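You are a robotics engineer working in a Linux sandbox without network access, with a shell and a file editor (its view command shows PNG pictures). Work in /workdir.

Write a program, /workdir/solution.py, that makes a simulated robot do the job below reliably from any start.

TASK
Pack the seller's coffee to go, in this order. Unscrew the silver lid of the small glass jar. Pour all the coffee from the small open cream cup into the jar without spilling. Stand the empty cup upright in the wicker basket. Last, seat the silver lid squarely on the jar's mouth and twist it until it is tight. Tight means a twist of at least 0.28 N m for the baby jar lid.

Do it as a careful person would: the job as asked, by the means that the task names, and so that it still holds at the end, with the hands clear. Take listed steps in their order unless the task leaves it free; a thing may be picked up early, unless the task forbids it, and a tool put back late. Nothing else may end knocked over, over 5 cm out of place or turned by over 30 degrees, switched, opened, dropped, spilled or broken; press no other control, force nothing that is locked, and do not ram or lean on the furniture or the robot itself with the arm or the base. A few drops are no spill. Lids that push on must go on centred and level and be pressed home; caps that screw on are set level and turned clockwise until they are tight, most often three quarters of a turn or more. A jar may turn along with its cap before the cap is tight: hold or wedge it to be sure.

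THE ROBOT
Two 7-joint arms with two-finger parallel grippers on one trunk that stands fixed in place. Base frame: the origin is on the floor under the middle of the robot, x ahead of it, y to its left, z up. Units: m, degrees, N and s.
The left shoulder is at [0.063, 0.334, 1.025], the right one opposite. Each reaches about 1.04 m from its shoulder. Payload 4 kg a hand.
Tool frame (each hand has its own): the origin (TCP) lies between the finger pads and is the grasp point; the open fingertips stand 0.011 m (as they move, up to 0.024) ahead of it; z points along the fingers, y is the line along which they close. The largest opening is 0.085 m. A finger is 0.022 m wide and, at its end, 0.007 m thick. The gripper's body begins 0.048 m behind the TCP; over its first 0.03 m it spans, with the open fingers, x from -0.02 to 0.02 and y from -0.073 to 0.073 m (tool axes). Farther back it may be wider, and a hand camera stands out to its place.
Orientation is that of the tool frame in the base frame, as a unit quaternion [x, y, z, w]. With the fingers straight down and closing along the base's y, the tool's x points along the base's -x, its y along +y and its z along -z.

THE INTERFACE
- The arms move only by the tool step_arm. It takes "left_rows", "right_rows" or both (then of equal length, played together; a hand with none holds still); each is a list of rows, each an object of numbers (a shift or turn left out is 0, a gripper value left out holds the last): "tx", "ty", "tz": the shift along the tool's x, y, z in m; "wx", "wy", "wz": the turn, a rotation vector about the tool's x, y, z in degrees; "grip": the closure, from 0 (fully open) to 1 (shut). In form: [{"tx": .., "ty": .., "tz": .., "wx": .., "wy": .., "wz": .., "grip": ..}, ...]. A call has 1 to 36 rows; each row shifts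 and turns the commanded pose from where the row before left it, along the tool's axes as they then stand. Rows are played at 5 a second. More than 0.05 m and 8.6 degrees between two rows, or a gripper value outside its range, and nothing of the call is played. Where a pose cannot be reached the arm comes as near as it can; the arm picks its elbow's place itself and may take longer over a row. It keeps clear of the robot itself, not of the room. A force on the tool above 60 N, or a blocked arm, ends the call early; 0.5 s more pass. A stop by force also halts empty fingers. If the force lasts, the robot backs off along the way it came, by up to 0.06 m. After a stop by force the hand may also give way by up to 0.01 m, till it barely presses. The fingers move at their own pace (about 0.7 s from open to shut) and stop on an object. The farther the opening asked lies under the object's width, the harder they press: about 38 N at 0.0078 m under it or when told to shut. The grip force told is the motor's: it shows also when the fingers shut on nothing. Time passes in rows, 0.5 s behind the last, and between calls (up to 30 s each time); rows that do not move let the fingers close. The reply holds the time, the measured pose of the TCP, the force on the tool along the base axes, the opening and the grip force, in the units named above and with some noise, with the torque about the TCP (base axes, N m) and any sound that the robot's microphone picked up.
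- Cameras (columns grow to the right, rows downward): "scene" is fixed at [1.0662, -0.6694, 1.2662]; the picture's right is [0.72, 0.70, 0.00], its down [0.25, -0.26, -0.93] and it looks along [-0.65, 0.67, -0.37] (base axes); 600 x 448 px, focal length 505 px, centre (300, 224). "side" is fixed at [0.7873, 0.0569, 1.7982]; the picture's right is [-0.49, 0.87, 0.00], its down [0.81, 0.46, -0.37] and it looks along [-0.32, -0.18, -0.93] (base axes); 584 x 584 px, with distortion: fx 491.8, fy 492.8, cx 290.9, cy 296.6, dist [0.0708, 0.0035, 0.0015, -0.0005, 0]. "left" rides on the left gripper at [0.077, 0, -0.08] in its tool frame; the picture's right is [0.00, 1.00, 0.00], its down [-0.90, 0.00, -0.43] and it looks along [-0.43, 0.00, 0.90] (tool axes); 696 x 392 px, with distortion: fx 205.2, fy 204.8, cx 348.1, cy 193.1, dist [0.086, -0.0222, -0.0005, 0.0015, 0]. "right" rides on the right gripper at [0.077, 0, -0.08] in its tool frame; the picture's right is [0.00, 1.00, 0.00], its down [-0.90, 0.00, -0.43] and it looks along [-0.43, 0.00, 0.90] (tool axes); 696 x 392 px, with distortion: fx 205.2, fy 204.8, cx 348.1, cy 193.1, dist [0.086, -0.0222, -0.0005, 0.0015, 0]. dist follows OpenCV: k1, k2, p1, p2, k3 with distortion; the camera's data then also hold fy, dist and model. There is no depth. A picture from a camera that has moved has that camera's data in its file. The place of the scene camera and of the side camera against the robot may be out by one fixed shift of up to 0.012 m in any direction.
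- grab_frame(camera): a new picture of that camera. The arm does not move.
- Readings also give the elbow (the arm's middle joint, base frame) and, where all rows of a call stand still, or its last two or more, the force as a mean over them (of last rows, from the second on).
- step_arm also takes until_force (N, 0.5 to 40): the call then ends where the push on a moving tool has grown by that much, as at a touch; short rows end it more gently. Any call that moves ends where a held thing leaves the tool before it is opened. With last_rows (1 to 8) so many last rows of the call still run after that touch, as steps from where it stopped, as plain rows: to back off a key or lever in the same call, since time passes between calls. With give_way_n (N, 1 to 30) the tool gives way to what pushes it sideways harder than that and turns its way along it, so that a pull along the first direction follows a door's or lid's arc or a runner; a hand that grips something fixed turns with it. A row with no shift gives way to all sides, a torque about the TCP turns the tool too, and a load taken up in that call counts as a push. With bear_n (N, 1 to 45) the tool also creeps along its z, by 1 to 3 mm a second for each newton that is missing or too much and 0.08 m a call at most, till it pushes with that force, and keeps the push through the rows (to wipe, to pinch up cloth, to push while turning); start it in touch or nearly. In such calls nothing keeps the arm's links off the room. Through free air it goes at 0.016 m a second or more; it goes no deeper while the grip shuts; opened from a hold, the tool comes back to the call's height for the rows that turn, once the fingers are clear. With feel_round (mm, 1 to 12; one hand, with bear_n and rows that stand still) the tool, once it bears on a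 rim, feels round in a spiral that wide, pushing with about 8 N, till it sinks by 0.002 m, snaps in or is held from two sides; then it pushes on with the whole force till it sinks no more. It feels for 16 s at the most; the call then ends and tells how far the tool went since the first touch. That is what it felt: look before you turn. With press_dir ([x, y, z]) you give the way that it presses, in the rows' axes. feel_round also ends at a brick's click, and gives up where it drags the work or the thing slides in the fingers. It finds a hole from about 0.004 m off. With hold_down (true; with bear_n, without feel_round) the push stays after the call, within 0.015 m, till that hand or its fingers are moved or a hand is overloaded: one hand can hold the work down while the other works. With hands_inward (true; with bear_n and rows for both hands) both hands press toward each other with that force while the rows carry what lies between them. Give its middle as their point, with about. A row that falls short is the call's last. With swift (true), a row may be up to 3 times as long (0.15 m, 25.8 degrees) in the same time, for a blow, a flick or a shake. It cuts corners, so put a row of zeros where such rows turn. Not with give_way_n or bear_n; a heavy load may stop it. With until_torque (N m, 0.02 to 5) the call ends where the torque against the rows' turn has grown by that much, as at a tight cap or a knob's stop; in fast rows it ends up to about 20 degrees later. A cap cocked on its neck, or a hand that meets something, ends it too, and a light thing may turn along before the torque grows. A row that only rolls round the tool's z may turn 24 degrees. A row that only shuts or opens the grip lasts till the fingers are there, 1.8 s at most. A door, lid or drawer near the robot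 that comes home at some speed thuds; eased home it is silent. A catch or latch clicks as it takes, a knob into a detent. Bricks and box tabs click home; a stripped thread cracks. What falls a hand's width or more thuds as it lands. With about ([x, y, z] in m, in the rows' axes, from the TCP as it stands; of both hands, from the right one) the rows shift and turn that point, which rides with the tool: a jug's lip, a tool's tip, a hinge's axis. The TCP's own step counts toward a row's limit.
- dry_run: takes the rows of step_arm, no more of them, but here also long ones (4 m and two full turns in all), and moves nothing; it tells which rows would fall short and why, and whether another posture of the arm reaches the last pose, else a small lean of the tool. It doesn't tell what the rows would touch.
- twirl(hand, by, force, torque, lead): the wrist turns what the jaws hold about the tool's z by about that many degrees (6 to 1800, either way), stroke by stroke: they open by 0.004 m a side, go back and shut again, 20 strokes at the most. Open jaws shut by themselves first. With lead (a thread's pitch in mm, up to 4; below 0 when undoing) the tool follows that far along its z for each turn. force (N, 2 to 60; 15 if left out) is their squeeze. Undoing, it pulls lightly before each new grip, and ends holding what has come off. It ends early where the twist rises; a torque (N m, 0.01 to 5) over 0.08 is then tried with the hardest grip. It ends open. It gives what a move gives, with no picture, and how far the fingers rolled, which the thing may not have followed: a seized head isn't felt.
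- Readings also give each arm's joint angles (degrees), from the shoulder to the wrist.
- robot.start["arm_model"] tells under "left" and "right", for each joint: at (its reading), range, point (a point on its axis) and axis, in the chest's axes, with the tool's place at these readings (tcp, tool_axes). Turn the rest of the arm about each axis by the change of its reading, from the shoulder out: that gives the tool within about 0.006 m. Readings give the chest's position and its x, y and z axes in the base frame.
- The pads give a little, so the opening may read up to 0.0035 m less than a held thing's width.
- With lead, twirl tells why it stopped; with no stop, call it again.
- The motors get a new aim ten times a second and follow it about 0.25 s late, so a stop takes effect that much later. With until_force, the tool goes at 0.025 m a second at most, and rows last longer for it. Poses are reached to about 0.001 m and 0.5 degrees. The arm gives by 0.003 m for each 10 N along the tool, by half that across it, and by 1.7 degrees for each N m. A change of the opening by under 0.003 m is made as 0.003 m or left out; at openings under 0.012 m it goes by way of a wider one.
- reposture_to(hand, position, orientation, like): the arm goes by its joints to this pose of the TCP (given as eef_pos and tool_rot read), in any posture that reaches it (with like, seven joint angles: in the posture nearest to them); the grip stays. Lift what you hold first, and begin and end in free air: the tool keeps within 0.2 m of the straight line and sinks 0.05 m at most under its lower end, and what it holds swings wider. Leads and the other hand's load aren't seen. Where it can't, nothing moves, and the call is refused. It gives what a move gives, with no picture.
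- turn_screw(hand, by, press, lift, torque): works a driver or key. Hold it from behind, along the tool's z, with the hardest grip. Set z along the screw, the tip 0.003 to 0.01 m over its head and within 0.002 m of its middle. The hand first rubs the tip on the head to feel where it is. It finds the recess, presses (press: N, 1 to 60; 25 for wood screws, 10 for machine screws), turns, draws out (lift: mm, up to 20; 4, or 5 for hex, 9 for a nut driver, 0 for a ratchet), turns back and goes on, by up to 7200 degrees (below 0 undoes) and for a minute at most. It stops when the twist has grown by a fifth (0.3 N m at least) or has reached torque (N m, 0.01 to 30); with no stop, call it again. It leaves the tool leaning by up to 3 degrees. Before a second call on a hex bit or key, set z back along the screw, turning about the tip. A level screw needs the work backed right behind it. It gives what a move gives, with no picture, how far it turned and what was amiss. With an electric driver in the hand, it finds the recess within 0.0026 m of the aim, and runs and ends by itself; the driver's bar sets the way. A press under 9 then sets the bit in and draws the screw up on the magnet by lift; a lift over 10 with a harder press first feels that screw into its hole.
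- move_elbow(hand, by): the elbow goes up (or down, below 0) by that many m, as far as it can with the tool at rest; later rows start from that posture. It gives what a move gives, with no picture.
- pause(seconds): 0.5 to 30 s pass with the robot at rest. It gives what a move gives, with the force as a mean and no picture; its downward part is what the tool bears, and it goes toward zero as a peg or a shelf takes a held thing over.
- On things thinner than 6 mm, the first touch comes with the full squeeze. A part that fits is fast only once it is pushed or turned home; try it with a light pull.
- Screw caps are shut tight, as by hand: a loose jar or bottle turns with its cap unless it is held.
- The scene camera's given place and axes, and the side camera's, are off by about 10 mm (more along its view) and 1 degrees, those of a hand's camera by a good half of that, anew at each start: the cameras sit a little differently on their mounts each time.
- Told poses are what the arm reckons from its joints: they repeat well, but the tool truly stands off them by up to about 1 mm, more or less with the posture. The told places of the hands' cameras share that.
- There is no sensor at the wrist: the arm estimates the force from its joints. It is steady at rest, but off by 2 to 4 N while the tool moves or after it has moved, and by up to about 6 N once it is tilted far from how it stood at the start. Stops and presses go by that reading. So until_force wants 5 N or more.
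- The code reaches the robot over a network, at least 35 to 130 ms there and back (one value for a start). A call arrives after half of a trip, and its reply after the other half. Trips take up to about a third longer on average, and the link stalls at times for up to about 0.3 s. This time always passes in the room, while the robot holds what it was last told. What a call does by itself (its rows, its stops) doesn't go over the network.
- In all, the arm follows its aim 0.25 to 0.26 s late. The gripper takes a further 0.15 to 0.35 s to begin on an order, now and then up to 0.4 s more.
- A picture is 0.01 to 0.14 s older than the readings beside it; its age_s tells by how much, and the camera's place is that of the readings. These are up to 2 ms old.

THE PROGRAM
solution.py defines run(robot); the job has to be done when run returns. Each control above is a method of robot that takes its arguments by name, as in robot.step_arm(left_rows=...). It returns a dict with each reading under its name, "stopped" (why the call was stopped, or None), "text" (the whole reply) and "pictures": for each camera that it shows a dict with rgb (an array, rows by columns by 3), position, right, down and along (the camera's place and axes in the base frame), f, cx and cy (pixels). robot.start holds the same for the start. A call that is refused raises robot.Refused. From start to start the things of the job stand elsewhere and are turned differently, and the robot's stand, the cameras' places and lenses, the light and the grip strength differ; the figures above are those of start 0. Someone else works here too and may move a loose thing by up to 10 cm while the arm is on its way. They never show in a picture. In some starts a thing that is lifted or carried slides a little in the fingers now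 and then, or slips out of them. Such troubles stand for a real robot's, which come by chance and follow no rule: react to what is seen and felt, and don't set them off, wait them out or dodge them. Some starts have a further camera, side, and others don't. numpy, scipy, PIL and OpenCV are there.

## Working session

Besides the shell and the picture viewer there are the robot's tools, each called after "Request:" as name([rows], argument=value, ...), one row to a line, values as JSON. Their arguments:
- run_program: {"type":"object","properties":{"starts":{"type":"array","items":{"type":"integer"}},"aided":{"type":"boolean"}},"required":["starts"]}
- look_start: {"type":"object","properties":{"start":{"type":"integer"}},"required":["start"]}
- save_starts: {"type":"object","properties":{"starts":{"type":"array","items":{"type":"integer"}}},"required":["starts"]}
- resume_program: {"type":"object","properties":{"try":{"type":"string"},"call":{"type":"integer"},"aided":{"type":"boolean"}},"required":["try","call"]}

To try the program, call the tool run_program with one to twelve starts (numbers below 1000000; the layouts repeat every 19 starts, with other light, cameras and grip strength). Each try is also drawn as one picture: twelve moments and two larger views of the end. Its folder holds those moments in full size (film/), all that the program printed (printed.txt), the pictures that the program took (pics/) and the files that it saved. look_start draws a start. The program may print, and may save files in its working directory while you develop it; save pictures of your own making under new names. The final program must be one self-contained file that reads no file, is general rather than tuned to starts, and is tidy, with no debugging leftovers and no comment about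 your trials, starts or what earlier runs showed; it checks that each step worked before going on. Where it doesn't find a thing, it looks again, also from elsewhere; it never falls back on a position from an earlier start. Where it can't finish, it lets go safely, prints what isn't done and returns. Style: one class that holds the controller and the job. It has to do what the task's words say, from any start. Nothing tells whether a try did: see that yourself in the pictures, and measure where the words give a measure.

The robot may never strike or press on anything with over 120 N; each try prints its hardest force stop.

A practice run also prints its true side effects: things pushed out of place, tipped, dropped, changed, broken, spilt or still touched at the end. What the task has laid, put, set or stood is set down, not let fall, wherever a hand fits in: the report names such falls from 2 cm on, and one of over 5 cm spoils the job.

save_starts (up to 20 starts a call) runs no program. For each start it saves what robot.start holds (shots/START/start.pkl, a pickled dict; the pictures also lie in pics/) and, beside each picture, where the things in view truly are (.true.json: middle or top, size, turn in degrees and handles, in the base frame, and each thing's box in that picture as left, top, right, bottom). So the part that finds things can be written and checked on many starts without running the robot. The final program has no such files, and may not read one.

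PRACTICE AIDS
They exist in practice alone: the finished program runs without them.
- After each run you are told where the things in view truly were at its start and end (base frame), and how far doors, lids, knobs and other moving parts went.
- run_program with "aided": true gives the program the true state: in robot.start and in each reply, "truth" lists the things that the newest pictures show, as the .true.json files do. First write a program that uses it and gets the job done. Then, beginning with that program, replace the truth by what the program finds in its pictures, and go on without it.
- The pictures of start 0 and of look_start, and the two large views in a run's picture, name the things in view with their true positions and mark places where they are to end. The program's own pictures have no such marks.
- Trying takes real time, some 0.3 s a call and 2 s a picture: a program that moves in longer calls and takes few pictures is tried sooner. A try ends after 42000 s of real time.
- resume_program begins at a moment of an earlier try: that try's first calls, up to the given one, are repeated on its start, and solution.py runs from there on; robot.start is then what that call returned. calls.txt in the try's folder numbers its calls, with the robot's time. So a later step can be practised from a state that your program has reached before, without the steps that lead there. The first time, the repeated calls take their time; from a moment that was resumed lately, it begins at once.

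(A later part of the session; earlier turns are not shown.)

```bash
cd /workdir && wc -l dev/main.py && sed -n 1,380p dev/main.py
```

```text
1071 dev/main.py
"""Packs the coffee to go: opens the jar, pours the cup into it, stands the cup in the basket, shuts the jar."""
from contextlib import suppress

import cv2
import numpy as np
from scipy.ndimage import map_coordinates
from scipy.optimize import least_squares
from scipy.spatial import cKDTree
from scipy.spatial.transform import Rotation

UP = np.array([0.0, 0.0, 1.0])

# The work place and its things (m).
TABLE = 0.800
SAFE_HEIGHT = TABLE + 0.15
BASKET_FLOOR = 0.007
MOUTH_HEIGHT, NECK_HEIGHT = 0.062, 0.0482
SHAPES = {  # half length, half width, squareness of the outline, height
    'jar': (0.033, 0.033, 2, 0.065),
    'lid': (0.029, 0.029, 2, 0.015),
    'cup': (0.0315, 0.0275, 4.2, 0.052),
    'basket': (0.131, 0.1065, 2, 0.082),
}
LOOKS = {  # the outlines that are looked for: half length, half width, squareness, least match
    'lid': (0.028, 0.028, 2, 0.55),
    'neck': (0.0274, 0.0274, 2, 0.53),
    'cup': (0.0322, 0.0282, 4.6, 0.6),
    'basket': (0.131, 0.1065, 2, 0.55),
}
GRIPS = {'jar': (90, 0.043), 'cup': (52, 0.029), 'lid': (90, 0.0215)}  # pitch of the tool, TCP over the foot
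MOST_SLIDE = {'cup': (0.013, 20), 'lid': (0.01, 9)}  # m and degrees in the fingers
HOLD_PITCH, HOLD_HEIGHT = 20, 0.026
STROKE = 80
THREAD_LEAD, THREAD_DEPTH = 0.004, 0.003
TIGHT = 0.28  # N m

# The robot.
SHOULDERS = {'left': np.array([0.063, 0.334, 1.025]), 'right': np.array([0.063, -0.334, 1.025])}
UPPER_ARM, FOREARM, HAND_LENGTH = 0.4207, 0.3144, 0.3095
FULL_OPENING = 0.085
CAMERA_PLACE = np.array([0.077, 0.0, -0.08])
CAMERA_AXIS = np.array([-0.43, 0.0, 0.90])
LOOK_DOWN_PITCH = 64.5
OVERVIEWS = ((0.50, -0.36, 0), (0.60, -0.14, 0), (0.54, 0.14, 20))  # places that the camera looks down on
ATTEMPTS = 5


class CoffeePacker:
    """The controller and the job. A pose is (position, rotation matrix), a place is [x, y, turn in degrees].

    The right hand carries things and its camera does the looking; the left hand holds the jar.
    A step that does not work out raises RuntimeError and is tried again from a safe state.
    """

    def __init__(self, robot):
        self.robot = robot
        self.reading = robot.start
        self.places = {}
        self.clutter = np.empty((0, 3))
        self.bare_table = None
        self.wood = None
        self.mount = np.zeros(6)
        self.jar_open = self.lid_loosened = False
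        self.cup_full = True
        self.held = None
        self.held_width = 0.0
        self.first_grip = self.grip = None
        self.first_seen = self.seen = None
        self.holder = None

    # ------------------------------------------------------------------ geometry

    @staticmethod
    def turn(axis, degrees):
        return Rotation.from_rotvec(np.asarray(axis, float) * np.radians(degrees)).as_matrix()

    @staticmethod
    def heading(azimuth):
        return np.array([np.cos(np.radians(azimuth)), np.sin(np.radians(azimuth)), 0.0])

    @staticmethod
    def azimuth(vector):
        return np.degrees(np.arctan2(vector[1], vector[0]))

    @staticmethod
    def wrap(degrees):
        return (degrees + 180) % 360 - 180

    @staticmethod
    def point(place, height):
        return np.array([place[0], place[1], TABLE + height])

    @staticmethod
    def raised(pose, by):
        return pose[0] + by * UP, pose[1]

    @staticmethod
    def at_height(pose, z):
        return np.array([pose[0][0], pose[0][1], z]), pose[1]

    def aim(self, azimuth, pitch):
        """The tool pointing along an azimuth and pitched down, with its camera on the upper side."""
        return self.turn(UP, azimuth) @ self.turn([0, 1, 0], 90 + pitch) @ self.turn(UP, 180)

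    def radial(self, hand, place):
        return self.azimuth(np.asarray(place[:2]) - SHOULDERS[hand][:2])

    @staticmethod
    def outline(half_length, half_width, squareness, count):
        """Points of a superellipse about the origin, in the plane z = 0."""
        angle = np.linspace(0, 2 * np.pi, count, endpoint=False)
        cos, sin = np.cos(angle), np.sin(angle)
        radius = (abs(cos / half_length) ** squareness + abs(sin / half_width) ** squareness) ** (-1 / squareness)
        return np.column_stack([radius * cos, radius * sin, np.zeros(count)])

    def surface(self, name, place):
        """Points on a thing that stands at a place."""
        half_length, half_width, squareness, height = SHAPES[name]
        ring = self.outline(half_length, half_width, squareness, int(half_length * 1300))
        levels = np.linspace(0, height, int(height / 0.006) + 2)
        layers = [ring + z * UP for z in levels]
        if name == 'basket':
            layers += [ring * (0.62 + 0.3 * z / height) + z * UP for z in levels]
        else:
            layers += [ring * scale + height * UP for scale in (0.2, 0.4, 0.6, 0.8)]
        return np.vstack(layers) @ self.turn(UP, place[2]).T + self.point(place, 0)

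    def hand_points(self, opening):
        """Points on the gripper and its camera, in the tool frame."""
        def box(*sides):
            grid = [np.linspace(low, high, int((high - low) / 0.012) + 2) for low, high in sides]
            return np.stack(np.meshgrid(*grid), -1).reshape(-1, 3)

        pad = opening / 2
        finger = np.vstack([box((-0.011, 0.011), (pad, pad + 0.008), (-0.022, 0.018)),
                            box((-0.014, 0.014), (pad, pad + 0.016), (-0.035, -0.02)),
                            box((-0.014, 0.014), (pad, pad + 0.03), (-0.08, -0.04))])
        body = [self.outline(0.047, 0.047, 2, 20) + z * UP for z in np.arange(-HAND_LENGTH, -0.055, 0.0125)]
        return np.vstack([finger, finger * [1, -1, 1], *body,
                          box((-0.02, 0.02), (-0.04, 0.04), (-0.06, -0.048)),
                          box((0.04, 0.1), (-0.016, 0.016), (-0.11, -0.07)),
                          box((0.04, 0.09), (-0.047, 0.047), (-0.175, -0.13))])

    def obstacles(self, without, places=None, holder=None):
        """What a hand has to keep clear of: clutter, the things of the job and the left hand if it is at the jar."""
        things = [self.surface(name, place) for name, place in (places or self.places).items() if name not in without]
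        if holder or self.holder:
            hand = self.hand_points(FULL_OPENING)
            things += [hand @ rotation.T + position for position, rotation in (holder or self.holder)[1:]]
        return cKDTree(np.vstack([self.clutter, *things]))

    @staticmethod
    def clearance(points, poses, obstacles):
        """The least gap, up to 0.03 m, between the obstacles and tool-frame points taken through some poses."""
        swept = np.vstack([points @ rotation.T + position for position, rotation in poses])
        return min(0.03, obstacles.query(swept, distance_upper_bound=0.03)[0].min())

    def posture(self, hand, pose, near=(0,) * 7):
        """Elbow-up joint angles for a pose, the wrist being the one next to given angles, and the reach (m) to spare."""
        mirror = 1 if hand == 'left' else -1
        arm = pose[0] - HAND_LENGTH * pose[1][:, 2] - SHOULDERS[hand]
        span = np.linalg.norm(arm)
        at_shoulder = (UPPER_ARM ** 2 + span ** 2 - FOREARM ** 2) / (2 * UPPER_ARM * span)
        at_elbow = (span ** 2 - UPPER_ARM ** 2 - FOREARM ** 2) / (2 * UPPER_ARM * FOREARM)
        slope, inner, bend = np.degrees(np.arccos(np.clip([arm[2] / span, at_shoulder, at_elbow], -1, 1)))
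        forearm = self.turn(UP, self.azimuth(arm)) @ self.turn([0, 1, 0], slope - inner + bend)
        wrist = forearm.T @ pose[1] @ self.turn(UP, 180)
        twist = near[4] + self.wrap(2 * (mirror * self.azimuth(wrist[:, 2]) - near[4])) / 2
        wrist = self.turn(UP, -mirror * twist) @ wrist
        nod = np.degrees(np.arctan2(wrist[0, 2], wrist[2, 2]))
        roll = near[6] + self.wrap(mirror * self.azimuth(wrist[1, 1::-1]) - near[6])
        joint_room = min(145 - bend, 115 - abs(nod), 172 - abs(twist), 172 - abs(roll))
        joints = np.array([-mirror * self.azimuth(arm), slope - inner, 0, bend, twist, nod, roll])
        return joints, min(UPPER_ARM + FOREARM - span, 0.002 * joint_room)

    def spare_reach(self, hand, poses):
        return min(self.posture(hand, pose)[1] for pose in poses)

    # ------------------------------------------------------------------ motion

    def call(self, control, **arguments):
        try:
            self.reading = {**self.reading, **getattr(self.robot, control)(**arguments)}
        except self.robot.Refused as refusal:
            raise RuntimeError(f'{control} was refused: {refusal}') from refusal

    def pose(self, hand):
        return (np.array(self.reading[f'{hand}_eef_pos']),
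                Rotation.from_quat(self.reading[f'{hand}_tool_rot']).as_matrix())

    def width(self, hand):
        return self.reading[f'{hand}_grip_width']

    def rows(self, start, way, shift, turn):
        """Rows that lead from a pose through the poses of a way in straight lines."""
        rows = []
        position, rotation = start
        for goal_position, goal_rotation in way:
            swing = Rotation.from_matrix(rotation.T @ goal_rotation).as_rotvec(degrees=True)
            count = int(max(np.linalg.norm(goal_position - position) / shift, np.linalg.norm(swing) / turn)) + 1
            for _ in range(count):
                step = np.r_[rotation.T @ (goal_position - position), swing] / count
                rows.append(dict(zip(('tx', 'ty', 'tz', 'wx', 'wy', 'wz'), step.tolist())))
                rotation = rotation @ self.turn(swing / count, 1)
            position, rotation = goal_position, goal_rotation
        return rows

    def play(self, hand, rows, **options):
        """Plays rows and tells whether they were stopped."""
        for first in range(0, len(rows), 36):
            self.call('step_arm', **{f'{hand}_rows': rows[first:first + 36]}, **options)
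            self.check_load()
            if self.reading['stopped']:
                return True
        return False

    def check_load(self):
        if self.held and self.width('right') < self.held_width - 0.012:
            lost, self.held = self.held, None
            raise RuntimeError(f'the {lost} slipped out of the fingers')

    def arrived(self, hand, pose):
        position, rotation = self.pose(hand)
        return np.linalg.norm(position - pose[0]) < 0.008 and Rotation.from_matrix(rotation.T @ pose[1]).magnitude() < 0.08

    def push(self, hand, way, shift=0.04, turn=8, **options):
        """Follows a way and tells whether something stopped the hand."""
        return self.play(hand, self.rows(self.pose(hand), way, shift, turn), **options)

    def move(self, hand, way, shift=0.04, turn=8, **options):
        """Follows a way that has to be free."""
        if self.push(hand, way, shift, turn, **options):
            raise RuntimeError(f'the {hand} hand was stopped: {self.reading["stopped"]}')
        if not self.arrived(hand, way[-1]):
            raise RuntimeError(f'the {hand} hand fell short of its goal')

    def soft_way(self, pose, shift=0.02, turn=5):
        """A straight way of the right hand to a pose that starts and stops softly."""
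        position, rotation = self.pose('right')
        swing = Rotation.from_matrix(rotation.T @ pose[1]).as_rotvec(degrees=True)
        count = int(1.5 * max(np.linalg.norm(pose[0] - position) / shift, np.linalg.norm(swing) / turn)) + 3
        shares = (1 - np.cos(np.linspace(0, np.pi, count + 1)[1:])) / 2
        return [(position + share * (pose[0] - position), rotation @ self.turn(swing, share)) for share in shares]

    def glide(self, pose, shift=0.02, turn=5):
        self.move('right', self.soft_way(pose, shift, turn))

    def rise(self, hand):
        if self.pose(hand)[0][2] < SAFE_HEIGHT - 0.005:
            self.push(hand, [self.at_height(self.pose(hand), SAFE_HEIGHT)], shift=0.025)

    def travel(self, hand, pose):
        """Goes to a pose in free air: softly with a load, by the joints where the posture changes much."""
        self.rise(hand)
        if hand == 'right' and self.held:
            self.glide(pose, shift=0.03, turn=7)
            return
        joints = self.posture(hand, pose)[0]
        change = abs(joints - self.reading[f'{hand}_joint angles'])
        if hand == 'left' or self.holder is None and change[[2, 4, 6]].max() > 60:
            with suppress(RuntimeError):
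                self.call('reposture_to', hand=hand, position=pose[0].tolist(), like=joints.tolist(),
                          orientation=Rotation.from_matrix(pose[1]).as_quat().tolist())
        if not self.arrived(hand, pose):
            self.move(hand, [pose])

    def open(self, hand, opening=FULL_OPENING):
        if hand == 'right':
            self.held = None
        self.play(hand, [{'grip': float(np.clip(1 - opening / FULL_OPENING, 0, 1))}])

    def shut_on(self, hand, name, width):
        self.play(hand, [{'grip': 1.0}])
        if abs(self.width(hand) - width) > 0.005:
            self.open(hand)
            raise RuntimeError(f'the {hand} hand missed the {name}')

    def park_left(self):
        pose = np.array([0.36, 0.58, 1.15]), self.aim(20, 65)
        if np.linalg.norm(self.pose('left')[0] - pose[0]) > 0.02:
            self.travel('left', pose)

    # ------------------------------------------------------------------ seeing

    def snap(self):
        """A new picture from the right hand."""
        self.call('grab_frame', camera='right')
        return self.prepare(self.reading['pictures']['right'])

    def prepare(self, shot):
        """Adds to a picture its tint (log colour less that of the table's wood) and a shade in which each look stands out."""
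        colours = np.log(cv2.GaussianBlur(shot['rgb'].astype(np.float32), (0, 0), 0.7) + 12)
        if self.wood is None:
            self.wood = np.median(colours[:180].reshape(-1, 3), axis=0)
        red, _, blue = np.moveaxis(colours - self.wood, -1, 0)
        shades = {'lid': np.maximum(np.minimum(8 * blue - 6 * red, 8 * (red + 0.8)), -0.6),
                  'neck': 14 * blue - 8 * red,
                  'cup': np.maximum(np.minimum(6 * blue - 3 * red, 8 * (red + 0.4)), -0.2),
                  'basket': -3.5 * blue}
        return {**shot, 'tint': colours - self.wood, 'shades': shades,
                'axes': np.column_stack([shot['right'], shot['down'], shot['along']])}

    def pixels(self, picture, points, mount=None):
        """Where points fall in a picture (NaN far outside it), the error of the camera's mount taken out."""
        mount = self.mount if mount is None else mount
        seen = ((points - picture['position']) @ picture['axes'] - mount[:3]) @ self.turn(mount[3:], 1)
        depth = np.maximum(seen[..., 2], 1e-6)
        x, y = seen[..., 0] / depth, seen[..., 1] / depth
        square = x * x + y * y
        square = np.where(square < 3.6, square, np.nan)
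        k1, k2, p1, p2, k3 = picture['dist']
        gain = 1 + square * (k1 + square * (k2 + square * k3))
        return np.stack([picture['cx'] + picture['f'] * (x * gain + 2 * p1 * x * y + p2 * (square + 2 * x * x)),
                         picture['cy'] + picture['fy'] * (y * gain + 2 * p2 * x * y + p1 * (square + 2 * y * y))], -1)

    def sample(self, picture, layer, points):
        where = np.nan_to_num(self.pixels(picture, points), nan=-9)
        return map_coordinates(layer, [where[..., 1], where[..., 0]], order=1, cval=np.nan)

    def rim(self, look, count):
        """Points of an outline that is looked for, and their outward normals."""
        points = self.outline(*LOOKS[look][:3], count)
        normals = np.cross(np.roll(points, -1, 0) - np.roll(points, 1, 0), UP)
        return points, normals / np.linalg.norm(normals, axis=1, keepdims=True)

    def contrast(self, picture, look, points, normals, gap):
        """How much the picture shows the edge of a look at these points; 1 is a clear edge."""
        shade = picture['shades'][look]
        if look == 'neck':
            gap = max(gap, 0.0028)
        inside, outside = (self.sample(picture, shade, points + side * gap * normals) for side in (-1, 1))
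        if look == 'neck':
            middle = self.sample(picture, shade, points)
            return np.nan_to_num(middle - 0.7 * np.maximum(inside, outside) - 0.3 * np.minimum(inside, outside))
        return np.nan_to_num(inside - outside)

    def match(self, picture, look, centres, rotation, gap):
        """The share of an outline that the picture shows, for each of many centres."""
        points, normals = (part @ rotation.T for part in self.rim(look, 40))
        contrast = self.contrast(picture, look, centres[:, None] + points, normals, gap)
        return np.clip(contrast, -0.3, 1).mean(axis=1)

    def edges(self, picture, look, centre, rotation, reach=3.0):
        """Finds the outline within some pixels of where it is thought to be.

        Returns a function that tells, for a pose of the outline and a mount, how many pixels each edge point is off.
        """
        rim, rim_normals = self.rim(look, 120)
        points, normals = centre + rim @ rotation.T, rim_normals @ rotation.T
        pixel = np.linalg.norm(centre - picture['position']) / picture['f']
        offsets = np.linspace(-reach, reach, 25)
        trials = points[:, None] + normals[:, None] * offsets[:, None] * pixel
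        contrast = self.contrast(picture, look, trials, normals[:, None], 1.1 * pixel)
        best = np.argmax(contrast * np.exp(-(offsets / (1.5 * reach)) ** 2), axis=1)
        weight = np.clip(contrast[np.arange(len(rim)), best], 0, 1) * (abs(offsets[best]) < reach)
        found = self.pixels(picture, trials[np.arange(len(rim)), best])
        across = self.pixels(picture, points + np.cross(normals, rotation[:, 2]) * pixel) - self.pixels(picture, points)
        across = across[:, ::-1] * [-1, 1] / np.linalg.norm(across, axis=1, keepdims=True)

        def misfit(centre, rotation, mount=None, swell=0.0):
            off = ((self.pixels(picture, centre + rim @ rotation.T, mount) - found) * across).sum(axis=1)
            return np.nan_to_num(weight * (off + swell))
        return misfit

    def fit_pose(self, picture, look, centre, rotation, freedom):
        """Moves an outline onto its edges; freedom says how far (m, degrees) it may be off along and about its axes."""
        def moved(change):
            return centre + rotation @ (change[:3] * freedom[:3]), rotation @ self.turn(change[3:6] * freedom[3:], 1)

        def errors(change):
            off = misfit(*moved(change), swell=0.3 * change[6])
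            return np.r_[0.6 * np.sign(off) * np.sqrt(np.log1p((off / 0.6) ** 2)), np.array([1] * 6 + [4]) * 0.5 * change]

        for reach in (4.0, 2.0):
            misfit = self.edges(picture, look, centre, rotation, reach)
            centre, rotation = moved(least_squares(errors, np.zeros(7)).x)
        return centre, rotation

    def tint(self, picture, points):
        return [self.sample(picture, picture['tint'][..., k], points) for k in range(3)]
```

```bash
cd /workdir && sed -n 380,740p dev/main.py
```

```text
        return [self.sample(picture, picture['tint'][..., k], points) for k in range(3)]

    def inside_fits(self, picture, look, centres):
        """Whether the colour in the middle of each trial place suits the thing."""
        red, green, blue = self.tint(picture, centres[:, None] + np.vstack([np.zeros(3), self.outline(0.012, 0.012, 2, 4)]))
        if look == 'lid':
            return ((blue - red > 0.05) & (blue > -0.5) & (abs(2 * green - red - blue) < 0.4)).all(axis=1)
        if look == 'cup' and self.cup_full:
            return (red < -0.6).any(axis=1)
        if look == 'basket' and self.held is None and self.cup_full:
            return ~(blue > -0.15).any(axis=1)
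        return np.ones(len(centres), bool)

    def scan(self, picture, look, centre, span, step, turn_step):
        """Tries a level outline on a grid round a centre; returns rows of (match, x, y, turn), the best first."""
        steps = np.arange(-int(span / step), int(span / step) + 1) * step
        centres = centre + np.stack(np.meshgrid(steps, steps, [0]), -1).reshape(-1, 3)
        centres = centres[self.inside_fits(picture, look, centres)]
        turns = np.array([0]) if look in ('lid', 'neck') else np.arange(0, 180, turn_step)
        gap = max(0.8 * step, 1.4 * (picture['position'][2] - centre[2]) / picture['f'])
        scores = np.array([self.match(picture, look, centres, self.turn(UP, turn), gap) for turn in turns])
        trials = np.column_stack([scores.max(axis=0), centres[:, :2], turns[scores.argmax(axis=0)]])
        return trials[np.argsort(-trials[:, 0])]

    def search(self, picture, look, height, place, span=0.0):
        """The best match of a level outline at a height, at a place or within a span round it: (match, place)."""
        step = 0.006 if look == 'basket' else 0.0015
        seeds = [place]
        if span > 0:
            seeds, trials = [], self.scan(picture, look, self.point(place, height), span, 2 * step, 22.5)
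            trials = trials[cKDTree(self.clutter[:, :2]).query(trials[:, 1:3])[0] > 0.015]
            while len(trials) and len(seeds) < 5:
                seeds.append(trials[0, 1:])
                trials = trials[np.linalg.norm(trials[:, 1:3] - trials[0, 1:3], axis=1) > 8 * step]
        trials = np.vstack([np.r_[0, place]] + [
            self.scan(picture, look, self.point(seed, height), 0.008 + 3 * step, step, 7.5)[:1] for seed in seeds])
        best = trials[trials[:, 0].argmax()]
        if best[0] < 0.3:
            return best[0], best[1:]
        freedom = np.array([0.01, 0.01, 0, 0, 0, 0 if look in ('lid', 'neck') else 10])
        centre, rotation = self.fit_pose(picture, look, self.point(best[1:], height), self.turn(UP, best[3]), freedom)
        return best[0], np.r_[centre[:2], self.azimuth(rotation[:, 0])]

    def look_of(self, name):
        """The outline by which a thing is known, and its height."""
        if name == 'jar':
            return ('neck', NECK_HEIGHT) if self.jar_open else ('lid', SHAPES['jar'][3])
        in_basket = name == 'cup' and not self.cup_full and self.cup_is_in_basket()
        return name, SHAPES[name][3] + BASKET_FLOOR * in_basket

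    def sight(self, picture, name, spans):
        """Looks for a thing in widening spans round its last place, and notes where it is."""
        look, height = self.look_of(name)
        for span in spans:
            match, place = self.search(picture, look, height, self.places[name], span)
            if match > LOOKS[look][3]:
                self.places[name] = place
                return True
        return False

    def view_pose(self, target, azimuth, distance, pitch=LOOK_DOWN_PITCH):
        """The pose from which the camera sees a point; what is held stays level and does not hide it."""
        if self.held is None:
            rotation, ray = self.aim(azimuth, pitch), CAMERA_AXIS
        else:
            rotation, ray = self.standing_pose([0, 0, azimuth])[1], np.array([0.0, 0.0, 1.0])
        return target - rotation @ (CAMERA_PLACE + distance * ray), rotation

    def find(self, name):
        """Looks for a thing from above its last place, then from farther off and from elsewhere."""
        if self.holder is not None:
            raise RuntimeError(f'the {name} is not where it was')
        place, height = self.places[name], self.look_of(name)[1]
        radial, near = self.radial('right', place), 0.3 if self.held or name == 'basket' else 0.27 - height
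        views = [(place, radial, near, 0.13), (place, radial - 25, 0.36, 0.25), (place, radial + 25, 0.36, 0.25)]
        views += [(view, view[2], 0.36, 0.3) for view in sorted(OVERVIEWS, key=lambda view: abs(view[1] - place[1]))]
        for spot, azimuth, distance, span in views:
            poses = [self.view_pose(self.point(spot, height), azimuth, distance, pitch) for pitch in (LOOK_DOWN_PITCH, 55, 45)]
            pose = next((pose for pose in poses if self.spare_reach('right', [pose]) > 0.005), None)
            if pose is not None:
                self.travel('right', pose)
                self.places[name] = np.array([spot[0], spot[1], place[2]])
                if self.sight(self.snap(), name, (span,)):
                    return
                self.places[name] = place
        raise RuntimeError(f'the {name} is nowhere to be seen')

    def stays(self, name):
        """Tells whether a thing is still at its place; if it is not, finds the new one."""
        before = self.places[name]
        if not self.sight(self.snap(), name, (0, 0.13)):
            self.find(name)
            return False
        shift, swing = self.places[name][:2] - before[:2], self.wrap(2 * (self.places[name][2] - before[2])) / 2
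        return np.linalg.norm(shift) < (0.015 if name == 'basket' else 0.008) and (name != 'cup' or abs(swing) < 8)

    def expect(self, name):
        if not self.stays(name):
            raise RuntimeError(f'the {name} was moved')

    def calibrate(self, sightings):
        """Finds the error of the camera's mount from pictures of the shut jar's lid, taken from several sides."""
        height, level = SHAPES['jar'][3], np.eye(3)
        misfits = [self.edges(picture, 'lid', self.point(place, height), level) for picture, place in sightings]
        spread = np.array([0.005, 0.005, 0.008, 0.5, 0.5, 0.5])
        guess = self.point(sightings[-1][1], height)

        def errors(x):
            centre = guess + 0.005 * np.r_[x[6:8], 0]
            return np.concatenate([misfit(centre, level, x[:6] * spread, x[8] * 0.3) for misfit in misfits]
                                  + [1.5 * x[:6], [1.5 * x[8]]])

        fit = least_squares(errors, np.zeros(9))
        fit = least_squares(errors, fit.x, loss='soft_l1', f_scale=0.7)
        return fit.x[:6] * spread, np.r_[guess[:2] + 0.005 * fit.x[6:8], 0], max(
            np.median(abs(part)) for part in np.split(fit.fun[:-7], len(misfits)))

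    def best_sighting(self, pictures, name):
        """The place at which several pictures agree best that a thing stands."""
        look, height = self.look_of(name)
        options = []
        for picture in pictures:
            place = self.search(picture, look, height, picture['position'] * [1, 1, 0], 0.27)[1]
            sightings = sorted((self.search(other, look, height, place) for other in pictures), key=lambda found: -found[0])
            options.append((sightings[0][0] + 0.5 * sightings[1][0], sightings[0][1]))
        return max(options, key=lambda option: option[0])[1]

    def map_table(self, pictures):
        """Notes where the table is bare and where other things than those of the job stand on it."""
        front = min(place[0] for place in self.places.values())
        steps = np.arange(front, 1.0, 0.01), np.arange(-0.75, 0.6, 0.01), TABLE + np.arange(0.005, 0.1, 0.015)
        cells = np.stack(np.meshgrid(*steps, indexing='ij'), -1)
        votes = []
        for picture in pictures:
            tints = cv2.GaussianBlur(picture['tint'], (0, 0), 1.2)
            odd = (abs(tints @ [[11, 0], [-16.5, -3.4], [5.5, 4.5]]).max(axis=2) > 1).astype(np.float32)
            odd = cv2.morphologyEx(odd, cv2.MORPH_CLOSE, np.ones((9, 9)))
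            odd[int(picture['cy'] + 0.15 * picture['fy']):] = np.nan
            known = np.zeros(odd.shape, np.uint8)
            for name, place in self.places.items():
                spots = self.pixels(picture, self.surface(name, place))
                spots = spots[np.isfinite(spots[:, 0])].astype(np.int32)
                if len(spots):
                    cv2.fillConvexPoly(known, cv2.convexHull(spots), 1)
            odd[cv2.dilate(known, np.ones((15, 15))) > 0] = np.nan
            votes.append(self.sample(picture, odd, cells))
        views, odd = np.isfinite(votes).sum(axis=0), np.nansum(votes, axis=0)
        solid = (views >= 2) & (odd > 0.6 * views)
        self.clutter = cells[solid & solid[..., :3].any(axis=2, keepdims=True)]
        round_jar = np.linalg.norm(cells[..., :2] - self.places['jar'][:2], axis=-1) < 0.07
        self.bare_table = cKDTree(cells[..., 0, :2][((views >= 1) & (odd < 0.4 * views) | round_jar)[..., 0]])

    def on_table(self, place):
        return self.bare_table.query(place[:2])[0] < 0.008

    def seen_grip(self, picture, top, axes):
        """How the held thing seems to sit in the fingers, looked for round a guess: its top and axes in the tool frame."""
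        position, rotation = self.pose('right')
        picture['shades'][self.held] = self.held_shade(picture, position + rotation @ top, rotation @ axes)
        steps, tilts = np.arange(-0.012, 0.0121, 0.001), np.arange(-15, 16, 3)
        slides = np.stack(np.meshgrid(steps, [0], steps), -1).reshape(-1, 3)
        centres = position + (top + slides) @ rotation.T
        trials = [rotation @ self.turn([0, 1, 0], tilt) @ axes for tilt in tilts]
        scores = np.array([self.match(picture, self.held, centres, trial, 0.0009) for trial in trials])
        scores -= 3 * np.linalg.norm(slides, axis=1) + 0.004 * abs(tilts)[:, None]
        if scores.max() < 0.3:
            return top, axes
        tilt, slide = np.unravel_index(scores.argmax(), scores.shape)
        pinch = abs(axes[1]).round()
        freedom = np.r_[0.005 - 0.004 * pinch, 3 * pinch]
        centre, turned = self.fit_pose(picture, self.held, centres[slide], trials[tilt], freedom)
        return rotation.T @ (centre - position), rotation.T @ turned

    def follow_grip(self):
        """Tells how far (m, degrees) the held thing has slid and tilted since it was taken, and allows for that."""
        if self.held not in LOOKS:
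            return 0.0, 0.0
        self.seen = self.seen_grip(self.snap(), *self.seen)
        slide = self.seen[0] - self.first_seen[0]
        tilt = Rotation.from_matrix(self.seen[1] @ self.first_seen[1].T).as_rotvec(degrees=True)[1]
        self.grip = self.first_grip[0] + slide, self.turn([0, 1, 0], np.clip(tilt, -8, 8)) @ self.first_grip[1]
        return np.linalg.norm(slide), abs(tilt)

    def held_shade(self, picture, centre, rotation):
        """A picture in which the held thing is evenly light and all else is darker."""
        rim = self.rim(self.held, 40)[0] @ rotation.T
        if self.held == 'lid':
            face = np.nanmedian(self.tint(picture, centre + 0.5 * rim), axis=1)
            return -np.minimum(np.linalg.norm((picture['tint'] - face) @ [[1, -7], [1, 0], [1, 7]], axis=2), 1.3)
        shade = picture['tint'] @ [-3, 0, 6]
        level = np.nanmedian(self.sample(picture, shade, centre + 0.9 * rim))
        return np.clip(shade, level - 2.0, level - 0.5)

    def check_grip(self):
        """A thing that has shifted too far in the fingers is to be set down and taken anew."""
        if np.greater(self.follow_grip(), MOST_SLIDE[self.held]).any():
            raise RuntimeError(f'the {self.held} has slid in the fingers')

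    def shows_coffee(self, picture, centre):
        """Whether a good part of a small level disc is as dark as coffee."""
        disc = centre + np.vstack([self.outline(radius, radius, 2, 12) for radius in (0.004, 0.008, 0.012)])
        return np.mean(self.tint(picture, disc)[0] < -0.6) > 0.25

    # ------------------------------------------------------------------ planning

    def grasps(self, name, place):
        """The ways to take a thing: (pose, width of the thing between the fingers)."""
        pitch, height = GRIPS[name]
        if name == 'cup':
            sides = [(place[2] + 90 * k, 2 * SHAPES[name][(k + 1) % 2]) for k in range(4)]
        else:
            sides = [(self.radial('right', place) + off, 2 * SHAPES[name][0]) for off in range(-100, 101, 20)]
        pitches = (pitch, pitch - 30) if name == 'jar' else (pitch,)
        return [((self.point(place, height), self.aim(azimuth, pitch)), width)
                for pitch in pitches for azimuth, width in sides]

    @staticmethod
    def opening_for(width):
        return min(FULL_OPENING, width + 0.018)

    def rate_grasp(self, pose, width, obstacles):
        """The room round a grasp (m), less a little for a hand that is turned far from its arm."""
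        way = [pose, self.raised(pose, 0.03), self.raised(pose, 0.06)]
        gap = self.clearance(self.hand_points(self.opening_for(width)), way, obstacles)
        reach = self.spare_reach('right', [pose, self.at_height(pose, SAFE_HEIGHT)])
        askew = self.wrap(self.azimuth(pose[1][:, 0]) - self.radial('right', pose[0]))
        return min(gap, 2 * reach) - 0.008 * (askew / 90) ** 2

    def best_grasp(self, name, places, holder=None):
        obstacles = self.obstacles([name], places, holder)
        options = [(self.rate_grasp(pose, width, obstacles), pose, width)
                   for pose, width in self.grasps(name, places[name])]
        return max(options, key=lambda option: option[0])

    def holder_way(self, jar, azimuth):
        """The left hand's poses on its way to the jar: high up, in front of it, round it."""
        rotation = self.aim(azimuth, HOLD_PITCH)
        hold = self.point(jar, HOLD_HEIGHT) - 0.003 * self.heading(azimuth)
        front = hold - 0.075 * rotation[:, 2]
        inward = min(azimuth, -10)
        high = self.point(jar, 0.17) - 0.14 * self.heading(inward)
        return [(high, self.aim(inward, HOLD_PITCH)), (front, rotation), (hold, rotation)]

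    def lid_pose(self, azimuth, jar=None):
        """The right hand on the lid of the shut jar."""
        height = SHAPES['jar'][3] - SHAPES['lid'][3] + GRIPS['lid'][1]
        return self.point(self.places['jar'] if jar is None else jar, height), self.aim(azimuth, 90)

    def best_hold(self, places):
        """The azimuth from which both hands have most room at the jar, and that room."""
        obstacles = self.obstacles(['jar'], places)
        holder, turner = self.hand_points(FULL_OPENING), self.hand_points(self.opening_for(2 * SHAPES['lid'][0]))
        options = []
        for azimuth in range(-80, 21, 10):
            way = self.holder_way(places['jar'], azimuth)
            strokes = [self.lid_pose(azimuth + share * STROKE, places['jar']) for share in (-0.5, 0, 0.5)]
            room = min(self.clearance(holder, way, obstacles), 0.004 + self.clearance(turner, strokes, obstacles),
                       self.spare_reach('left', way),
                       2 * self.spare_reach('right', [self.at_height(strokes[1], SAFE_HEIGHT)]))
            options.append((room - 0.004 * ((azimuth + 15) / 60) ** 2, azimuth))
        return max(options)

    def room_at_jar(self, places, cup_to_take):
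        room = self.best_hold(places)[0]
        return min(room, self.best_grasp('cup', places)[0]) if cup_to_take else room

    def free_spot(self, name, near, holder):
        """The nearest place on bare table where the right hand has room to put a thing and take it again."""
        obstacles = self.obstacles([name], holder=holder)
        steps = np.arange(-0.34, 0.35, 0.02)
        spots = np.stack(np.meshgrid(steps, steps), -1).reshape(-1, 2) + near[:2]
        spots = [spot for spot in spots[np.argsort(np.linalg.norm(spots - near[:2], axis=1))] if self.on_table(spot)]
        for apart, room in ((0.085, 0.025), (0.06, 0.014), (0.045, 0.005)):
            for spot in spots:
                pose = self.point(spot, GRIPS[name][1]), self.aim(self.radial('right', spot), GRIPS[name][0])
                if (obstacles.query(self.point(spot, 0.02))[0] > apart
                        and self.rate_grasp(pose, 2 * SHAPES[name][0], obstacles) > room):
                    return np.r_[spot, self.radial('right', spot)]
        raise RuntimeError(f'there is no free place for the {name}')

    # ------------------------------------------------------------------ handling

    def take(self, name, lift):
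        """Picks a thing up with the right hand; looks at it all the way down and follows it if it was moved."""
        for _ in range(ATTEMPTS):
            room, pose, width = self.best_grasp(name, self.places)
            if room < 0.002:
                raise RuntimeError(f'there is no room to take the {name}')
            self.travel('right', self.at_height(pose, SAFE_HEIGHT))
            self.open('right', self.opening_for(width))
            for height in (0.065, 0.035 if name == 'lid' else 0.045, 0.0):
                if not self.stays(name):
                    break
                pose = min((grasp for grasp, _ in self.grasps(name, self.places[name])),
                           key=lambda grasp: np.linalg.norm(grasp[1] - pose[1]))
                self.move('right', [self.raised(pose, height)], shift=0.01, until_force=10)
            else:
                break
        else:
            raise RuntimeError(f'the {name} keeps moving')
        self.shut_on('right', name, width)
        self.note_grip(name)
        self.glide(self.raised(self.pose('right'), lift), shift=0.012)

    def note_grip(self, name):
        """Notes that the right hand holds a thing in the way in which such a thing is taken."""
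        rotation = self.pose('right')[1]
        facing = self.azimuth(rotation[:, 0])
        if name == 'cup':
            facing += 90 * np.round((self.places['cup'][2] - facing) / 90)
        self.held, self.held_width = name, self.width('right')
        self.first_grip = self.grip = (SHAPES[name][3] - GRIPS[name][1]) * rotation[2], rotation.T @ self.turn(UP, facing)
        if name in LOOKS:
            self.first_seen = self.seen = self.seen_grip(self.snap(), *self.grip)

    def standing_pose(self, place, floor=0.0):
        """The pose of the right hand at which the held thing stands upright at a place, the hand turned as told."""
        top, axes = self.grip
        rotation = self.turn(UP, place[2] - self.azimuth(axes[0])) @ axes.T
        return self.point(place, floor + SHAPES[self.held][3]) - rotation @ top, rotation

    def put(self, pose):
        """Lowers the held thing, which would stand at this pose of the hand, till it touches, and lets go."""
        if self.pose('right')[0][2] > pose[0][2] + 0.022:
            self.move('right', [self.raised(pose, 0.02)], shift=0.005, until_force=8)
        if not self.push('right', [self.raised(pose, -0.015)], shift=0.002, until_force=6):
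            raise RuntimeError(f'the {self.held} met nothing to stand on')
        self.open('right', self.opening_for(self.held_width) - 0.003)
        self.move('right', [self.raised(self.pose('right'), 0.05)], shift=0.012)
        self.rise('right')

    def put_aside(self, holder=None):
        name = self.held
        spot = self.free_spot(name, self.pose('right')[0], holder)
        self.follow_grip()
        self.glide(self.at_height(self.standing_pose(spot), self.pose('right')[0][2]), shift=0.03, turn=7)
        self.places[name] = spot
        self.glide(self.raised(self.standing_pose(spot), 0.035))
        self.follow_grip()
        self.put(self.standing_pose(spot))

    def make_room(self, cup_to_take):
        """Shifts the jar a little if the hands could not work round it where it stands."""
        if self.room_at_jar(self.places, cup_to_take) > 0.014:
            return
        jar, best = self.places['jar'], (self.room_at_jar(self.places, cup_to_take), None)
        obstacles, rotation = self.obstacles(['jar']), self.best_grasp('jar', self.places)[1][1]
        for distance in (0.035, 0.06, 0.09, 0.13):
            for direction in range(0, 360, 30):
                place = jar + distance * self.heading(direction)
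                landing = self.point(place, GRIPS['jar'][1]), rotation
                if self.on_table(place) and self.rate_grasp(landing, 2 * SHAPES['jar'][0], obstacles) > 0.006 \
                        and obstacles.query(landing[0])[0] > 0.05:
                    room = self.room_at_jar({**self.places, 'jar': place}, cup_to_take)
                    best = max(best, (room, place), key=lambda option: option[0])
            if best[0] > 0.014:
                break
        if best[1] is not None:
            self.take('jar', 0.012)
            position, rotation = self.pose('right')
            self.places['jar'] = best[1]
```

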